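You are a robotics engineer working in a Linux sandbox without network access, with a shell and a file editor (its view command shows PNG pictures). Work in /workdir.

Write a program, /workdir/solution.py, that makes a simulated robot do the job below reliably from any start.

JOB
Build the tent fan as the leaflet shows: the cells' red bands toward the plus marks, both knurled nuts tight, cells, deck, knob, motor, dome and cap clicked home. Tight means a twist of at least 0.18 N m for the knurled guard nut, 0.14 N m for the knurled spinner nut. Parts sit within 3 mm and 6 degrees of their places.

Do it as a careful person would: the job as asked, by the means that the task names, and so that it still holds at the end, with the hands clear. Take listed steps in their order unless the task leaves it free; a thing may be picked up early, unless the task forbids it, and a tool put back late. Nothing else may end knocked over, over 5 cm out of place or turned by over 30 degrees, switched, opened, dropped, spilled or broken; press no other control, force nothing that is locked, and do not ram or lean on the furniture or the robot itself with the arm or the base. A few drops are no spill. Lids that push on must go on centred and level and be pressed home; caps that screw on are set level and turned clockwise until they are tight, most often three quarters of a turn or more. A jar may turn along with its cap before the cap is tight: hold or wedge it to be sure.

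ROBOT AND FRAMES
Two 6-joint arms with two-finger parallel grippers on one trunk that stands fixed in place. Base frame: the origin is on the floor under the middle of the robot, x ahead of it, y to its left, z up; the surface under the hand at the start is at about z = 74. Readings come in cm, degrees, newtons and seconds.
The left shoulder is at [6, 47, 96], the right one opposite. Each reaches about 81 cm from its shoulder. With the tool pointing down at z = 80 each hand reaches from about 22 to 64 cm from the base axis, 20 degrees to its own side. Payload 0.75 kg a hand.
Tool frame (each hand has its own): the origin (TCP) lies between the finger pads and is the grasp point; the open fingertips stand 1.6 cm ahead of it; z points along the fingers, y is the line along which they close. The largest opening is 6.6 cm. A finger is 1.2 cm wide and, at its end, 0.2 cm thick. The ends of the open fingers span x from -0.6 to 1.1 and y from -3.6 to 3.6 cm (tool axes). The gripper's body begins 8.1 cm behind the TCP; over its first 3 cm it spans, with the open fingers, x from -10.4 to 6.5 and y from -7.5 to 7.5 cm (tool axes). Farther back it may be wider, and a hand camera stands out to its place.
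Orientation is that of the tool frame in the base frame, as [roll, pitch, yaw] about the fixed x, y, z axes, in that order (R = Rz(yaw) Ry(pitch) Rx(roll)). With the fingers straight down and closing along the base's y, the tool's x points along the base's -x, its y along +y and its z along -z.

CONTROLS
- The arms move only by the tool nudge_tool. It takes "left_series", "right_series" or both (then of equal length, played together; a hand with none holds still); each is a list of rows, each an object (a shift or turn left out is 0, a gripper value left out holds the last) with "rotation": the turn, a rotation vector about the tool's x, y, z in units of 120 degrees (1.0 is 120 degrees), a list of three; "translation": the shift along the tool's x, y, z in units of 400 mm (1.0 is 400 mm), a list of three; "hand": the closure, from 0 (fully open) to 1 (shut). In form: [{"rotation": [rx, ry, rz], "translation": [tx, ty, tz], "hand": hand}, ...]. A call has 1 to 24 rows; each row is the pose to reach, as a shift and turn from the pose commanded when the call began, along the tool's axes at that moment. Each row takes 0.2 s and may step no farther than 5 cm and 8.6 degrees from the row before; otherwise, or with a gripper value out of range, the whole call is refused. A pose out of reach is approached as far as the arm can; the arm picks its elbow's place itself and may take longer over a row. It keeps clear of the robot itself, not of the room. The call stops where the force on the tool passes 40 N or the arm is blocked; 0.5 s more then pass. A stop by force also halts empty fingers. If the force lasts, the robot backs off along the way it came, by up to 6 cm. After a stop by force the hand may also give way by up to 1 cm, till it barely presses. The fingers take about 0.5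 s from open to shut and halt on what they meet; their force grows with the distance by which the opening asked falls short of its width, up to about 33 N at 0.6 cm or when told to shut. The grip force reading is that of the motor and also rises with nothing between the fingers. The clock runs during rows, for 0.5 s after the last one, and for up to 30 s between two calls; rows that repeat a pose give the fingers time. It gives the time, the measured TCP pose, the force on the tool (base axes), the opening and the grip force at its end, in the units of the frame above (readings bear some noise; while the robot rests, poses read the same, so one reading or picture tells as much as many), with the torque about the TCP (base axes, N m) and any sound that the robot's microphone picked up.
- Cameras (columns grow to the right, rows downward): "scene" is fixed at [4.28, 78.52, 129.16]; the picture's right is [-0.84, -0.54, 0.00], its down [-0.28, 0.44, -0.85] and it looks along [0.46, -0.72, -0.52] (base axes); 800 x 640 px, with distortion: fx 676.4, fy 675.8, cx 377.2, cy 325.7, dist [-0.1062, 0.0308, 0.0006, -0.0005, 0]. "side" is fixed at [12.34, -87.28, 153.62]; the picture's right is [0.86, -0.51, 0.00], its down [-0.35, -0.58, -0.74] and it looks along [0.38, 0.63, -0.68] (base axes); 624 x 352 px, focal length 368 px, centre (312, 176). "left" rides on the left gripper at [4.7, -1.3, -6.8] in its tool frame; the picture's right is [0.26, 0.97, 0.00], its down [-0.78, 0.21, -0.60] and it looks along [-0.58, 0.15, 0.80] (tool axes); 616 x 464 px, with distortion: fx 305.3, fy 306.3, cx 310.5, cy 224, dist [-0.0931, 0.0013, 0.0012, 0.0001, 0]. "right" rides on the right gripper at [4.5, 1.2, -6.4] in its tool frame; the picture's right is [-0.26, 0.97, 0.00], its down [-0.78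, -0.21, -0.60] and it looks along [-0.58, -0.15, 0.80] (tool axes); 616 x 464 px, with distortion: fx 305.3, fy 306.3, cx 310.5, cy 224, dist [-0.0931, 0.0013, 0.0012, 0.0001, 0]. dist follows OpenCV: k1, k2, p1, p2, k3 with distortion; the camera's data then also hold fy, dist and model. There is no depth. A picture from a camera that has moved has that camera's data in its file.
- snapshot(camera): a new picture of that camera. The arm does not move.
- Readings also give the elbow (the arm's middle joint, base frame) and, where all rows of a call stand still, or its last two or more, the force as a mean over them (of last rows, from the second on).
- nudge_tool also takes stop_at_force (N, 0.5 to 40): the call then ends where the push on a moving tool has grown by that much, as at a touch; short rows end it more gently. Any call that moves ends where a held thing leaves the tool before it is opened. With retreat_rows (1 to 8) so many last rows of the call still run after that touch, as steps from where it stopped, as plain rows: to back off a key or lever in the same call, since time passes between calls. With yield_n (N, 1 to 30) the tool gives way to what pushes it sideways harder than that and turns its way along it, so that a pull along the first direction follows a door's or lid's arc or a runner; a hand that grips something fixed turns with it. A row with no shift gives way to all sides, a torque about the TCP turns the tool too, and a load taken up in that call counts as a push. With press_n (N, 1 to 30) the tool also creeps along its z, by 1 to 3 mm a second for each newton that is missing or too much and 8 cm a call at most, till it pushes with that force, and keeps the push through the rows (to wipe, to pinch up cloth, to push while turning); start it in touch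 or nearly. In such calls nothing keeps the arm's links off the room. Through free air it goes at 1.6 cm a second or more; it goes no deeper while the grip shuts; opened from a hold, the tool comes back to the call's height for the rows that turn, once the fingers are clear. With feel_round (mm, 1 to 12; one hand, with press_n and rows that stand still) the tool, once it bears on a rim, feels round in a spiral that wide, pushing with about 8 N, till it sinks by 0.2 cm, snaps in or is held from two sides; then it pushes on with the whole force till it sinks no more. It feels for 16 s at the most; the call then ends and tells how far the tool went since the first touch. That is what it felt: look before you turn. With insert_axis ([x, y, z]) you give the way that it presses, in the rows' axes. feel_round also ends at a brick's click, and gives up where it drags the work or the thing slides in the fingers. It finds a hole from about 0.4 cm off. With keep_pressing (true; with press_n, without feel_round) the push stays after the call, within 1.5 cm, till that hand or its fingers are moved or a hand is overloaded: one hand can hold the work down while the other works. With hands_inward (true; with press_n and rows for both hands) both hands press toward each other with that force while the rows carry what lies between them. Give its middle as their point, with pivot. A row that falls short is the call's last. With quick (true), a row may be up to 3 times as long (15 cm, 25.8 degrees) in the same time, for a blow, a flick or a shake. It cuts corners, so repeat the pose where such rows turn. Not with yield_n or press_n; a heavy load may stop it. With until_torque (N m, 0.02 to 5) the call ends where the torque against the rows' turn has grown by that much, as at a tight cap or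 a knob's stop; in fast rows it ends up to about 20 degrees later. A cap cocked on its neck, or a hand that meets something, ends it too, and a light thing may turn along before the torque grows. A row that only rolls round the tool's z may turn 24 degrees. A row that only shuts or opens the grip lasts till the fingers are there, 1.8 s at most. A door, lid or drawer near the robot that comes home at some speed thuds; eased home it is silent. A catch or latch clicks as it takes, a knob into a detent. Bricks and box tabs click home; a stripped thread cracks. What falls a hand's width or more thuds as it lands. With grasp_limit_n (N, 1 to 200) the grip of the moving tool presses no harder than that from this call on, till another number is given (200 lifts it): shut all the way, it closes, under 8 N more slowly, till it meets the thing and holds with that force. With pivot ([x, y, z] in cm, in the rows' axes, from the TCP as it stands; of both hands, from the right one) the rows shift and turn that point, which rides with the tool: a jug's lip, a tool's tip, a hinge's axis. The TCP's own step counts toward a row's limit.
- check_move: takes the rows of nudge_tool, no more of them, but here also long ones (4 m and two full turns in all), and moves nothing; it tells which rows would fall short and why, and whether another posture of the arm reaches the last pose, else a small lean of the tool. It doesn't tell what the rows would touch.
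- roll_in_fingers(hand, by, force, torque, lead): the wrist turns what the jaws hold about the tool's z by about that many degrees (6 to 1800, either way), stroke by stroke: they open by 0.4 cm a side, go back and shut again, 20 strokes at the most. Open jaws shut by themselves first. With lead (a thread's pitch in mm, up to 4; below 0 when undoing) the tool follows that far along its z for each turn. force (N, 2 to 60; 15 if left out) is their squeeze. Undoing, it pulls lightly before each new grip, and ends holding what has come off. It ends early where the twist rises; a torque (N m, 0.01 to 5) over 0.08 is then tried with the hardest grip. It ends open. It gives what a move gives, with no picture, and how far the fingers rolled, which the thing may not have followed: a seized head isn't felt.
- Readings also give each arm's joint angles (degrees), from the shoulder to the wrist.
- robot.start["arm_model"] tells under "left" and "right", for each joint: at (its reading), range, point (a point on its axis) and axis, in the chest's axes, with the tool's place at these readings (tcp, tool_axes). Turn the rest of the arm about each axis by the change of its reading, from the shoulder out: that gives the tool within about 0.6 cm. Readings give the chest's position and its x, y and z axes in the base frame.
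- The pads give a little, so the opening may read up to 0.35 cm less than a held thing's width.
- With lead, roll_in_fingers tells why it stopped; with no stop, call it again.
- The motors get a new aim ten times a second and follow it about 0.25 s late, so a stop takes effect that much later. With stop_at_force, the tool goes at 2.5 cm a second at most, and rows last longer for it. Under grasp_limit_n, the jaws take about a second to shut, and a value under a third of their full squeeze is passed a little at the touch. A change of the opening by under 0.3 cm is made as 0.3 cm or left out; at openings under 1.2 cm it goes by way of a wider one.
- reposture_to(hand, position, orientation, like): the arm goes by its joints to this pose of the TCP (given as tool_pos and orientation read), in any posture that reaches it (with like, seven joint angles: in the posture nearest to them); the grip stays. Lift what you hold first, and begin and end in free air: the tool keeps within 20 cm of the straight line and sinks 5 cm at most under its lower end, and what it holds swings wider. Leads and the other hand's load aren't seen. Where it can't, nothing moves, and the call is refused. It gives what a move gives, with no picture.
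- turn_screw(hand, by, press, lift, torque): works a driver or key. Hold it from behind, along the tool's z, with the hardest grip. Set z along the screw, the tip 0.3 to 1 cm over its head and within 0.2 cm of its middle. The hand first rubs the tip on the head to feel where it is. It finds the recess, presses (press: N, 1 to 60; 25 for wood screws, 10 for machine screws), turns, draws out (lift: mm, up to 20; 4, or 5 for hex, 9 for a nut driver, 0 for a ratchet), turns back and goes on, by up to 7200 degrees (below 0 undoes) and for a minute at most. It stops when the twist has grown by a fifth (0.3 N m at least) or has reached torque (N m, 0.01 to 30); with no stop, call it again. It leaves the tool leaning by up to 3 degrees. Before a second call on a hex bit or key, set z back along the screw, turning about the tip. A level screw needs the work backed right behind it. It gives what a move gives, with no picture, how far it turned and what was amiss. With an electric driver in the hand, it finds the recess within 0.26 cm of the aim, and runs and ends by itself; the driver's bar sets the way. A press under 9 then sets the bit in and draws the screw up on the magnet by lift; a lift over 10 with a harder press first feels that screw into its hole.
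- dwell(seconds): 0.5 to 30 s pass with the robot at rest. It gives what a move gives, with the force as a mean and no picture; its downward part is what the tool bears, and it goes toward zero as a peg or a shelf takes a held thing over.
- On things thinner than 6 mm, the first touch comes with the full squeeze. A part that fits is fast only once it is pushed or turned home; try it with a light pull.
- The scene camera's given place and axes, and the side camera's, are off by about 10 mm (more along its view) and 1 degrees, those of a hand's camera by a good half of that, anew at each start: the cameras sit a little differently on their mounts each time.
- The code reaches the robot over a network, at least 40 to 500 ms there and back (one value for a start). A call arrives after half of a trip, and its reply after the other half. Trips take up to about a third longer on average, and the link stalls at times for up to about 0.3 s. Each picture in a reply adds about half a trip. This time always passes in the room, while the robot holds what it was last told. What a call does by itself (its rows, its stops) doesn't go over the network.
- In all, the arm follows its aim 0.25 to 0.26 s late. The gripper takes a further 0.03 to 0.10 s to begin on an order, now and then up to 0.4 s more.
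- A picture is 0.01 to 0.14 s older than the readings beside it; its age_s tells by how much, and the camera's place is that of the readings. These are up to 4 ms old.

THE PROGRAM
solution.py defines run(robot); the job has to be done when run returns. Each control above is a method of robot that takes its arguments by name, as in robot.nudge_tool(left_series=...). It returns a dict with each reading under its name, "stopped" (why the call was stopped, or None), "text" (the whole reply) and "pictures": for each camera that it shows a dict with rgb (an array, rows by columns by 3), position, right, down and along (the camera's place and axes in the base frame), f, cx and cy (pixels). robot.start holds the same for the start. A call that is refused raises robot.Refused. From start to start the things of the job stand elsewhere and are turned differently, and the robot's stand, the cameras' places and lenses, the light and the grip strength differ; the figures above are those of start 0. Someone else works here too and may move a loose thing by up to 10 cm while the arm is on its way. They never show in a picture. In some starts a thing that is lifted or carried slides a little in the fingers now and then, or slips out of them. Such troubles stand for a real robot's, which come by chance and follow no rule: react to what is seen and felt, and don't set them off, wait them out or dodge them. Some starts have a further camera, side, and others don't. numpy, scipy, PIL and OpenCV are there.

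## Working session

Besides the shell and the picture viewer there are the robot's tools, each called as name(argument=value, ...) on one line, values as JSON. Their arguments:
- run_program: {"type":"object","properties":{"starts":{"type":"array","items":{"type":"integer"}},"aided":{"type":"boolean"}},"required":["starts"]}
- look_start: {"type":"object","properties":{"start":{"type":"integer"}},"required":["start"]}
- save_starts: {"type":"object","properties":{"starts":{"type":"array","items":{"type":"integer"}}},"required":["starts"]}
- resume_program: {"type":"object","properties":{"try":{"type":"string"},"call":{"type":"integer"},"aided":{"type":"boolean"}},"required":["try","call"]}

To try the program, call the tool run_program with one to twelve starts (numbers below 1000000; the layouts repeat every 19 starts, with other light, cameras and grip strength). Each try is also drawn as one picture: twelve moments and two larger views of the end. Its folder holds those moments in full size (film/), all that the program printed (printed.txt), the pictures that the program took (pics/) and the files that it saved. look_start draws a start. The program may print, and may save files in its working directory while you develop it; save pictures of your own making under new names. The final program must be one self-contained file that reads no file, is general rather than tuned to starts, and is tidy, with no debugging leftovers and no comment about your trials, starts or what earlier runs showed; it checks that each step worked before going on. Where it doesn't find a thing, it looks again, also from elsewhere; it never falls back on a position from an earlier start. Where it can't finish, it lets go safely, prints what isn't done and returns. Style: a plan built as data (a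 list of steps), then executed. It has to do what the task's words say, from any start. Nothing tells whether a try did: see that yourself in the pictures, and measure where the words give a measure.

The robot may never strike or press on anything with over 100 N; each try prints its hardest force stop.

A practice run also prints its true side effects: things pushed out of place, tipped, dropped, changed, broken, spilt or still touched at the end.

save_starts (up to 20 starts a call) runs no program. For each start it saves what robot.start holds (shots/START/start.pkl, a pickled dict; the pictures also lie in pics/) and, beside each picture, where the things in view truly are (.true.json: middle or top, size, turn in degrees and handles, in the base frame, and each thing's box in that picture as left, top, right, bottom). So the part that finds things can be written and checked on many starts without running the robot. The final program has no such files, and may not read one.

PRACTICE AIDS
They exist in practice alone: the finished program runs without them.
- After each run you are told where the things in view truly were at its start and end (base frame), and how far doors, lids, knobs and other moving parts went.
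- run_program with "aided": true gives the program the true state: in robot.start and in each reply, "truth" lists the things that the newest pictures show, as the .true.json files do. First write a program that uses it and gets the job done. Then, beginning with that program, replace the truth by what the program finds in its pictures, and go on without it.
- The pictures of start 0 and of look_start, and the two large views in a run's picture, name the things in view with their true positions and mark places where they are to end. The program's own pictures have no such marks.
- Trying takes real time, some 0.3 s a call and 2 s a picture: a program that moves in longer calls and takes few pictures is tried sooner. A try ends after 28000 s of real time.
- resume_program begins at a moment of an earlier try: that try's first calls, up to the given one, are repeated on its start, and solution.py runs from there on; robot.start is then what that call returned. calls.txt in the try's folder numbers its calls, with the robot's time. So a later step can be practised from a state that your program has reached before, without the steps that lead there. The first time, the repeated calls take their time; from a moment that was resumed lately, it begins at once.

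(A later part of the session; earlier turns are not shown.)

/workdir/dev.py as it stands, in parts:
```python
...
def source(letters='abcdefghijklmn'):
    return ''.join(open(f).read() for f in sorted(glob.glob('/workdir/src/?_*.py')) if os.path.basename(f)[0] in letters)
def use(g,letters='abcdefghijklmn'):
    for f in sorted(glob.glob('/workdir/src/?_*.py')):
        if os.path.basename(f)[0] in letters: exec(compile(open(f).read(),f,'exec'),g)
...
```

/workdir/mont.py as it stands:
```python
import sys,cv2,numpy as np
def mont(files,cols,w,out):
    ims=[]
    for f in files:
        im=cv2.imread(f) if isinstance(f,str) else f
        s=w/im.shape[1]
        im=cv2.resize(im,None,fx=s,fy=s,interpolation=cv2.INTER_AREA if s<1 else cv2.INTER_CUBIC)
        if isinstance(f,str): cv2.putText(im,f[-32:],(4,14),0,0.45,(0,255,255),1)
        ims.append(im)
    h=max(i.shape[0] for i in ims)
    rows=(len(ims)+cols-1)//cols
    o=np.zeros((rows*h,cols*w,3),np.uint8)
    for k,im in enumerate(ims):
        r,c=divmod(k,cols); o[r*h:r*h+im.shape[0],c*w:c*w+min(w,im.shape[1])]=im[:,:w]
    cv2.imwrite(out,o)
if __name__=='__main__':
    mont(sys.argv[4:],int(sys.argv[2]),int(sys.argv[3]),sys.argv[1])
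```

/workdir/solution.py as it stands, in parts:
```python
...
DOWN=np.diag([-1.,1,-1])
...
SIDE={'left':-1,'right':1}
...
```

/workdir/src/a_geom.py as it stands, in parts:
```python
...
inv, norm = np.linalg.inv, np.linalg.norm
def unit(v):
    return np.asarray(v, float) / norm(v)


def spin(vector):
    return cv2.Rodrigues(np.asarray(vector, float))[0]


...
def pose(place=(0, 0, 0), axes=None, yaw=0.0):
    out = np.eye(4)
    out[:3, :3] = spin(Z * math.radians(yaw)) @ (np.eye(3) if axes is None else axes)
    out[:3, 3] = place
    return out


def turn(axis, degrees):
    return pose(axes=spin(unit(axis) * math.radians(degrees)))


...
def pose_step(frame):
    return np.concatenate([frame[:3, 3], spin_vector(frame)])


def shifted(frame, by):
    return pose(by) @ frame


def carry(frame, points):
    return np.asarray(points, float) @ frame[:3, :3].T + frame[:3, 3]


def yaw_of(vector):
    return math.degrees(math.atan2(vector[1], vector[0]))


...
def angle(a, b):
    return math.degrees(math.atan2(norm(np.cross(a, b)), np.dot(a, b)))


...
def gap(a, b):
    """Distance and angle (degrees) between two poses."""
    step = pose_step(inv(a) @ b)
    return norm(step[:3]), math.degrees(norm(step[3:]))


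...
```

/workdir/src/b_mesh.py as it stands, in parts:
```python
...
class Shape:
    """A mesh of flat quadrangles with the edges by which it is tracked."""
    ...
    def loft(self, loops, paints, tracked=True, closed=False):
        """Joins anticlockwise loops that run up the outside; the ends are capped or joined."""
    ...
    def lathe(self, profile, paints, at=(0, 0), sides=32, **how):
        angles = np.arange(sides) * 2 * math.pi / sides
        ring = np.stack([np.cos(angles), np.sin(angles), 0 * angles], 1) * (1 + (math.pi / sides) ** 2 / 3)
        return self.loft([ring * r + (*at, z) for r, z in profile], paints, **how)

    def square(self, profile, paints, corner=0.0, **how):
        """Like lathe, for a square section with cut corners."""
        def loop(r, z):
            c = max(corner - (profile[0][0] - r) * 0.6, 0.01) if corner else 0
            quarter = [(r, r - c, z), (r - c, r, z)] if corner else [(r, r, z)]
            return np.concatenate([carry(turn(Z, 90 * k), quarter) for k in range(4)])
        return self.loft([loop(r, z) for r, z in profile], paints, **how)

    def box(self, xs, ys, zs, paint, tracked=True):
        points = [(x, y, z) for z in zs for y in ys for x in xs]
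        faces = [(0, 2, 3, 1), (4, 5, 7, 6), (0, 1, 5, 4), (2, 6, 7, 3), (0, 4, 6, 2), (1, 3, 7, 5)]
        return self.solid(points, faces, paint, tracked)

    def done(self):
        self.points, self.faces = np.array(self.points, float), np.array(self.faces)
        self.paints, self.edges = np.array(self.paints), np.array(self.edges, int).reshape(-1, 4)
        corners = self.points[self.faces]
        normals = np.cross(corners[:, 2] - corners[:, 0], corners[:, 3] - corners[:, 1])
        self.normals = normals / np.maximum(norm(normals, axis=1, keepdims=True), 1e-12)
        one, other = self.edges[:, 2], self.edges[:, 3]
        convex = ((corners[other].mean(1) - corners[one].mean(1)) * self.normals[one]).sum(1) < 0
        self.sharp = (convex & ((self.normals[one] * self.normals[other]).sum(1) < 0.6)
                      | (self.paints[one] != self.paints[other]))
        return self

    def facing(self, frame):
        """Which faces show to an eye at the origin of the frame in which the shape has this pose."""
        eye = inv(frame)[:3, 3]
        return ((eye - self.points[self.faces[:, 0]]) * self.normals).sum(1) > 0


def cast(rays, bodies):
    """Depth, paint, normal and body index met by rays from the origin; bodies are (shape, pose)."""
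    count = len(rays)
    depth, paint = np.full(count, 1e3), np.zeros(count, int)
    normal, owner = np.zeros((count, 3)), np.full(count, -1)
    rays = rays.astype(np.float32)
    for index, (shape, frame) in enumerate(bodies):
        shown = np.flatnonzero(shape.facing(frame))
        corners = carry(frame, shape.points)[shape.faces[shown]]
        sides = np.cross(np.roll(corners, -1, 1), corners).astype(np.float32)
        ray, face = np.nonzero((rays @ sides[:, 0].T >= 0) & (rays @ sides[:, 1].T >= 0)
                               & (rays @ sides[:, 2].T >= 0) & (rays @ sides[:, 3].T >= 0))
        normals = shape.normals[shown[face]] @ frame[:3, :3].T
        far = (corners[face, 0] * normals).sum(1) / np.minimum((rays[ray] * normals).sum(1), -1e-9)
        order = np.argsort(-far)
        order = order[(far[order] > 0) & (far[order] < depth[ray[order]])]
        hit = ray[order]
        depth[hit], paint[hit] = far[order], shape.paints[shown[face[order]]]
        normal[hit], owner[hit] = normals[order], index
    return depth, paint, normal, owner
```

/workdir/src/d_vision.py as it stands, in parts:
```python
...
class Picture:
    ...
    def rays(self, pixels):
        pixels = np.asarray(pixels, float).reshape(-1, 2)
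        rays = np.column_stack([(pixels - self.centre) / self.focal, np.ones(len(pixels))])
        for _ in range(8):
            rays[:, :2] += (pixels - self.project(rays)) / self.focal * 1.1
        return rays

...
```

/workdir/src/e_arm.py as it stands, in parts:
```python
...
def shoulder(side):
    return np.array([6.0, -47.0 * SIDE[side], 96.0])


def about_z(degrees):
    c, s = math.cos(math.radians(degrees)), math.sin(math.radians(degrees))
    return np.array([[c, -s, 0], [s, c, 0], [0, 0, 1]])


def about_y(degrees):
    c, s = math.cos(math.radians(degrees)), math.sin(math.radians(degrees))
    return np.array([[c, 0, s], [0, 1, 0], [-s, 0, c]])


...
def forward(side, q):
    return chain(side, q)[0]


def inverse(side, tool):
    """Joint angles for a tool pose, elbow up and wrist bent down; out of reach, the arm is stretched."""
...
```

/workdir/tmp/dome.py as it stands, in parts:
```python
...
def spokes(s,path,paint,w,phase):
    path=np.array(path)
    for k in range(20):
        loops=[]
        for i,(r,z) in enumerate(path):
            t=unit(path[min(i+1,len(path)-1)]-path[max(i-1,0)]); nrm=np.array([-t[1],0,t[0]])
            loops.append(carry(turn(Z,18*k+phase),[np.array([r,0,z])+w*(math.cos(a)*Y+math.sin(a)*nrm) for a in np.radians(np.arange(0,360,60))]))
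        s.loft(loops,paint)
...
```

View /workdir/tmp/m.png

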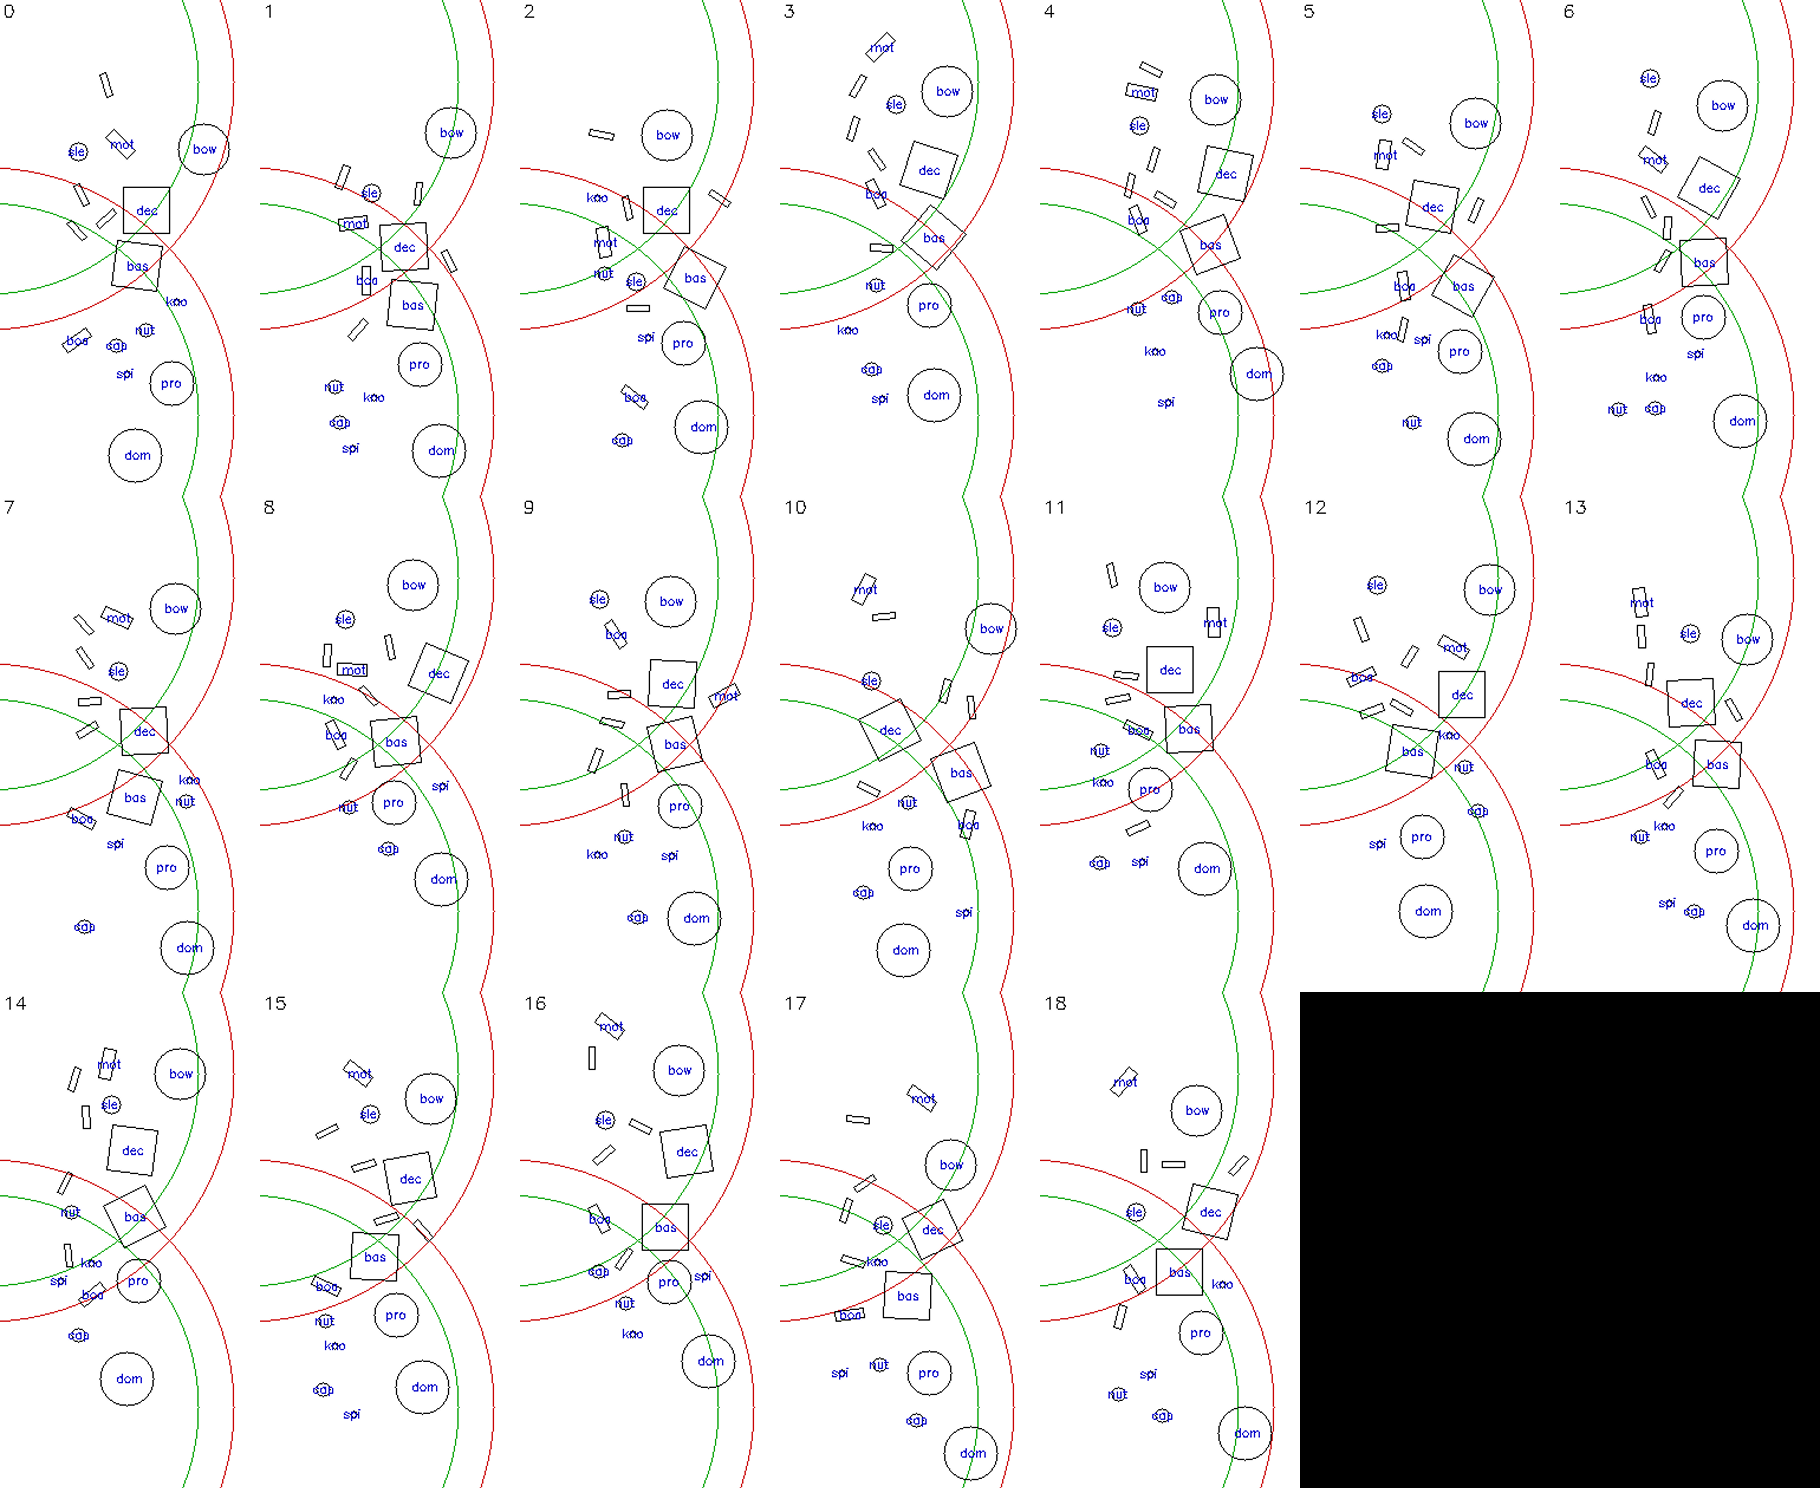

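```bash
cd /workdir && python3 - <<'E'
import re
s=open('src/a_geom.py').read()
s=s.replace('''def shifted(frame, by):''','''def adjoint(frame):
    """Turns a step in the frame's own axes into the same step in its parent's axes."""
    out = np.zeros((6, 6))
    out[:3, :3] = out[3:, 3:] = frame[:3, :3]
    out[:3, 3:] = np.cross(frame[:3, 3], frame[:3, :3].T).T
    return out


def shifted(frame, by):''')
open('src/a_geom.py','w').write(s)
s=open('src/b_mesh.py').read()
s=s.replace('''                      | (self.paints[one] != self.paints[other]))
        return self
''','''                      | (self.paints[one] != self.paints[other]))
        self.middle = (self.points.min(0) + self.points.max(0)) / 2
        self.radius = norm(self.points - self.middle, axis=1).max()
        return self
''')
s=s.replace('''        shown = np.flatnonzero(shape.facing(frame))
        corners = carry(frame, shape.points)[shape.faces[shown]]
        sides = np.cross(np.roll(corners, -1, 1), corners).astype(np.float32)
        ray, face = np.nonzero((rays @ sides[:, 0].T >= 0) & (rays @ sides[:, 1].T >= 0)
                               & (rays @ sides[:, 2].T >= 0) & (rays @ sides[:, 3].T >= 0))
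''','''        near = np.flatnonzero(norm(np.cross(headings, carry(frame, shape.middle)), axis=1) < shape.radius)
        if not len(near):
            continue
        shown = np.flatnonzero(shape.facing(frame))
        corners = carry(frame, shape.points)[shape.faces[shown]]
        sides = np.cross(np.roll(corners, -1, 1), corners).astype(np.float32)
        ray, face = np.nonzero(np.logical_and.reduce([rays[near] @ sides[:, k].T >= 0 for k in range(4)]))
        ray = near[ray]
''')
s=s.replace('''    rays = rays.astype(np.float32)
''','''    rays, headings = rays.astype(np.float32), rays / norm(rays, axis=1, keepdims=True)
''')
s=s.replace('''    def box(self, xs''','''    def spokes(self, path, thickness, paint):
        """Twenty wires along a path of (radius, height)."""
        path = np.array([(r, 0, z) for r, z in path])
        loops = [[point + thickness * (math.cos(a) * Y + math.sin(a) * np.cross(unit(ahead), Y))
                  for a in np.radians(range(0, 360, 60))] for point, ahead in zip(path, np.gradient(path, axis=0))]
        for yaw in range(0, 360, 18):
            self.loft([carry(turn(Z, yaw), loop) for loop in loops], paint)
        return self

    def box(self, xs''')
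open('src/b_mesh.py','w').write(s)
E
cat > src/c_parts.py <<'E'


# ---------------------------------------------------------------- the parts
# Each part's frame has its origin in the middle of its underside, z up as it sits in the fan.

CELL_BAYS = (-4.2, -1.4, 1.4, 4.2)
PEGS = ((-2.0, -4.3), (2.4, -4.3))


def base_shape():
    rim = [(6.345 + 0.155 * math.cos(a), 2.845 + 0.155 * math.sin(a)) for a in np.radians(range(0, 181, 45))]
    shape = Shape().square([(6.5, 0.45), *rim, (6.19, 0.5)], "green", corner=0.25)
    for ys, mark in (((5.33, 6.08), "red"), ((-2.07, -1.58), "black")):
        shape.box((-5.55, 5.55), ys, (0.5, 1.8), "green")
        for x in CELL_BAYS:
            shape.box((x - 0.645, x + 0.645), ys, (1.8, 1.81), mark)
    for x in (0.0, 4.6):
        shape.box((x - 0.15, x + 0.15), (-5.4, -3.2), (0.5, 1.15), "green")
    for peg in PEGS:
        shape.lathe([(0.335, 0.5), (0.335, 1.15)], "green", at=peg, sides=12)
    return shape


def cell_shape():
    profile = [(0.75, -3.25), (0.9, -3.1), (0.9, 1.65), (0.9, 2.65), (0.9, 3.1), (0.75, 3.25)]
    return Shape().lathe(profile, ["blue", "blue", "red", "blue", "blue"], sides=24)


def board_shape():
    shape = Shape().box((-4, 4), (-1.3, 1.3), (0, 0.16), "board")
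    shape.box((-1.8, -0.25), (-0.67, 0.67), (0.16, 1.03), "black")
    shape.box((2.42, 3.58), (-0.58, 0.58), (0.16, 0.82), "steel")
    return shape.lathe([(0.28, 0.82), (0.28, 3.2)], "steel", at=(3, 0), sides=12)


def deck_shape():
    shape = Shape().square([(6.07, 0), (6.07, 0.5), (6.5, 0.5), (6.5, 0.8)], "black")
    shape.lathe([(2.4, 0.8), (2.4, 1.8)], "black")
    shape.lathe([(0.55, 0.8), (0.55, 0.81)], "table", at=(4.2, -4.3), sides=16)
    return shape.box((-1.356, 1.356), (-1.356, 1.356), (1.8, 1.81), "finger")


def motor_shape():
    profile = [(1.65, 1), (1.65, 3), (1.06, 3), (1.06, 4.6), (0.55, 4.6), (0.55, 4.9), (0.25, 4.9), (0.25, 8.3)]
    shape = Shape().square([(1.3, 0), (1.3, 1)], "black")
    return shape.lathe(profile, ["steel", "steel", "black", "black", "steel", "steel", "steel"], sides=24)


def ring(outer, inner, low, high, paint, shape=None, sides=32):
    profile = [(outer, low), (outer, high), (inner, high), (inner, low)]
    return (shape or Shape()).lathe(profile, paint, closed=True, sides=sides)


def bowl_shape():
    shape = ring(3.13, 1.17, 0, 0.26, "cream", ring(7.55, 7.24, 1.17, 3.8, "cream", sides=64))
    return shape.spokes([(3.1, 0.12), (6.43, 0.37), (7.27, 1.17)], 0.15, "cream")


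def propeller_shape():
    shape = ring(1.5, 0.35, 0, 2.4, "orange")
    stations = ((1.5, -24, 24), (3.05, -21, 31), (4.8, -15.7, 35.4), (6.0, -8.6, 35.2), (6.69, 3.8, 26.6))
    for yaw in range(0, 360, 72):
        shape.loft([np.array([carry(turn(Z, yaw + side), (r, 0, z))
                              for side, z in ((low, 0.25), (high, 1.25), (high, 1.28), (low, 0.28))])
                    for r, low, high in stations], "orange")
    return shape


def dome_shape():
    profile = [(7.9, 0), (7.9, 0.97), (7.2, 0.97), (7.2, 0.6), (7.6, 0.6), (7.6, 0)]
    shape = Shape().lathe(profile, "green", closed=True, sides=64)
    shape.lathe([(2.4, 3.0), (2.4, 4.2), (1.58, 4.2), (1.58, 3.5)], "green")
    return shape.spokes([(2.4, 3.12), (6.38, 2.54), (7.42, 0.97)], 0.133, "green")


SHAPES = {name: shape.done() for name, shape in dict(
    base=base_shape(), deck=deck_shape(), bowl=bowl_shape(), dome=dome_shape(), propeller=propeller_shape(),
    cell=cell_shape(), board=board_shape(), motor=motor_shape(), sleeve=ring(2.87, 2.42, 0, 2.85, "white"),
    cap=Shape().lathe([(1.5, 0), (1.5, 0.65), (2.1, 0.65), (2.1, 1.24), (0.8, 1.4)], "cream"),
    nut=ring(2.07, 1.13, 0, 1.17, "black"),
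    spinner=Shape().lathe([(1.28, 0), (1.28, 1.16), (0.8, 1.5), (0.3, 1.6)], "grey"),
    knob=Shape().lathe([(1.1, 0), (1.1, 1.27), (0.95, 1.4)], "orange")).items()}


def finger_shape(width):
    """The two fingers in the tool's frame; only their straight front halves are tracked."""
    front = [[(1.91, 0.62, -3.7), (1.9, 2.49, -3.7), (-2.0, 2.39, -3.7), (-2.01, 0.52, -3.7)],
             [(0.872, 0, 1.536), (0.842, 0.19, 1.566), (-0.137, 0.19, 1.527), (-0.137, 0, 1.527)]]
    back = [[(ahead, inner, z), (ahead, outer, z), (behind, outer, z), (behind, inner - 0.13, z)]
            for ahead, behind, inner, outer, z in (
                (1.8, -3.2, 1.0, 3.2, -8), (1.85, -2.6, 0.92, 2.9, -5.95), (2.5, -2.5, 0.9, 2.8, -5.55),
                (2.8, -2.35, 0.85, 2.6, -5.0), (2.55, -2.15, 0.78, 2.4, -4.45), (2.0, -1.9, 0.68, 2.2, -3.7))]
    shape = Shape()
    for sign in (1, -1):
        for loops in (front, back):
            shape.loft([((np.array(loop) + Y * width / 2) * (1, sign, 1))[::sign] for loop in loops],
                       "finger", tracked=loops is front)
    return shape.done()
E
cat > tmp/exp1.py <<'E'

import pickle
TABLE=74.0
class Rig:
    def __init__(s,robot):
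        s.r=robot; s.last=robot.start; s.cmd={h:s.told(h) for h in SIDE}; s.log=[]; s.hand={h:0.0 for h in SIDE}
    def told(s,h): return pose(s.last[h+'_tool_pos'],Rotation.from_euler('xyz',s.last[h+'_orientation'],degrees=True).as_matrix())
    def play(s,h,poses,**kw):
        for i in range(0,len(poses),20):
            ch=poses[i:i+20]; st=[pose_step(inv(s.cmd[h])@p) for p in ch]
            s.last=s.r.nudge_tool(**{h+'_series':[dict(translation=list(x[:3]/40),rotation=list(np.degrees(x[3:])/120),hand=s.hand[h]) for x in st]},**kw)
            s.cmd[h]=ch[-1]; s.log.append(('move',h,s.cmd[h],{k:v for k,v in s.last.items() if k not in('pictures',)}))
            if s.last['stopped']: print('STOP',s.last['stopped'])
    def jmove(s,h,q1):
        q0=inverse(h,s.cmd[h]); n=1
        while True:
            P=[forward(h,q0+(q1-q0)*i/n) for i in range(n+1)]
            if all(gap(a,b)[0]<4.5 and gap(a,b)[1]<8.2 for a,b in zip(P,P[1:])): break
            n+=1
        s.play(h,P[1:])
    def snap(s,h,tag):
        r=s.r.snapshot(camera=h); p=dict(r['pictures'][h]); p['rgb']=cv2.imencode('.png',p['rgb'])[1]
        s.log.append(('snap',h,tag,p,{k:v for k,v in s.last.items() if k not in('pictures',)},r.get('truth')))
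def M0(h):
    s=1 if h=='right' else -1; u,_,v=np.linalg.svd(np.array([[-0.2545*s,0.967,0],[-0.7758,-0.204*s,-0.597],[-0.5775,-0.152*s,0.8023]]).T); return pose((4.74,1.27*s,-6.8),u@v)
def view(h,q0,target,dist):
    best=None; M=M0(h); line=M[:3,:3]@unit((0,-0.2,1)); az=yaw_of(target-shoulder(h))
    for out in (-15,0,15,25,35):
        for side in (-24,-12,0,12,24):
            for roll in range(-165,166,15):
                R=about_z(az)@about_y(-out)@spin(X*math.radians(side))@about_z(roll)@DOWN
                T=pose(target-R@(line*dist+M[:3,3]),R); q=inverse(h,T)
                if not((q>JOINT_RANGE[:,0]+5).all() and (q<JOINT_RANGE[:,1]-5).all() and q[2]>30 and q[4]>20): continue
                c=max(angle(R@line,-Z),8)+0.05*np.abs(q-q0).sum()
                if best is None or c<best[0]: best=(c,q)
    return best[1]
def run(robot):
    b=Rig(robot)
    home={h:inverse(h,pose((34,-45*SIDE[h],100),DOWN)) for h in SIDE}
    b.jmove('right',home['right'])
    for h in ('left','right'):
        sg=-SIDE[h]; q=inverse(h,b.cmd[h])
        for k,(x,y) in enumerate(((38,12),(57,10),(60,40),(38,44))):
            q=view(h,q,np.array([x,sg*y,74.]),33); b.jmove(h,q); b.snap(h,'survey')
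        for c in (0.35,0.7,0.0):
            b.hand[h]=c; b.play(h,[b.cmd[h]]*3); b.snap(h,'fingers')
        for (x,y),roll in (((33,5),0),((33,5),100),((40,20),-100),((50,25),30)):
            T=pose((x,sg*y,86),about_z(yaw_of(np.array([x,sg*y,0])-shoulder(h))+roll)@DOWN)
            b.jmove(h,inverse(h,T)); b.snap(h,'near')
        b.jmove(h,home[h])
    pickle.dump(b.log,open('log.pkl','wb'))
E
./py - <<'E'
from dev import *
open('solution.py','w').write(source('abe')+open('tmp/exp1.py').read())
use(globals(),'abcde'); print({k:(len(s.faces),round(s.radius,1)) for k,s in SHAPES.items()})
exec(open('tmp/exp1.py').read())
for h in SIDE:
    q=np.zeros(6)
    for (x,y) in ((38,12),(57,10),(60,40),(38,44)):
        q=view(h,q,np.array([x,-SIDE[h]*y,74.]),33); print(h,q,forward(h,q)[:3,3])
E
```

```text
{'base': (208, np.float64(9.1)), 'deck': (170, np.float64(9.2)), 'bowl': (864, np.float64(7.8)), 'dome': (1024, np.float64(8.2)), 'propeller': (248, np.float64(6.9)), 'cell': (168, np.float64(3.3)), 'board': (54, np.float64(4.5)), 'motor': (228, np.float64(4.5)), 'sleeve': (128, np.float64(3.2)), 'cap': (192, np.float64(2.2)), 'nut': (128, np.float64(2.2)), 'spinner': (160, np.float64(1.5)), 'knob': (128, np.float64(1.3))}
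left [ 42.52  32.14  59.05  11.01 104.53  12.84] [37.12 13.45 98.74]
left [26.18 43.73 41.5  26.28 84.84 76.92] [54.36 13.41 98.42]
left [ -2.07  44.9   37.46  24.11 100.82  69.46] [60.06 40.94 98.78]
left [-7.55 13.76 91.03 20.18 94.9  48.52] [42.11 44.86 98.44]
right [ 42.52  32.14  59.05  11.01 104.53  12.84] [ 37.12 -13.45  98.74]
right [26.18 43.73 41.5  26.28 84.84 76.92] [ 54.36 -13.41  98.42]
right [ -2.07  44.9   37.46  24.11 100.82  69.46] [ 60.06 -40.94  98.78]
right [-7.55 13.76 91.03 20.18 94.9  48.52] [ 42.11 -44.86  98.44]
```

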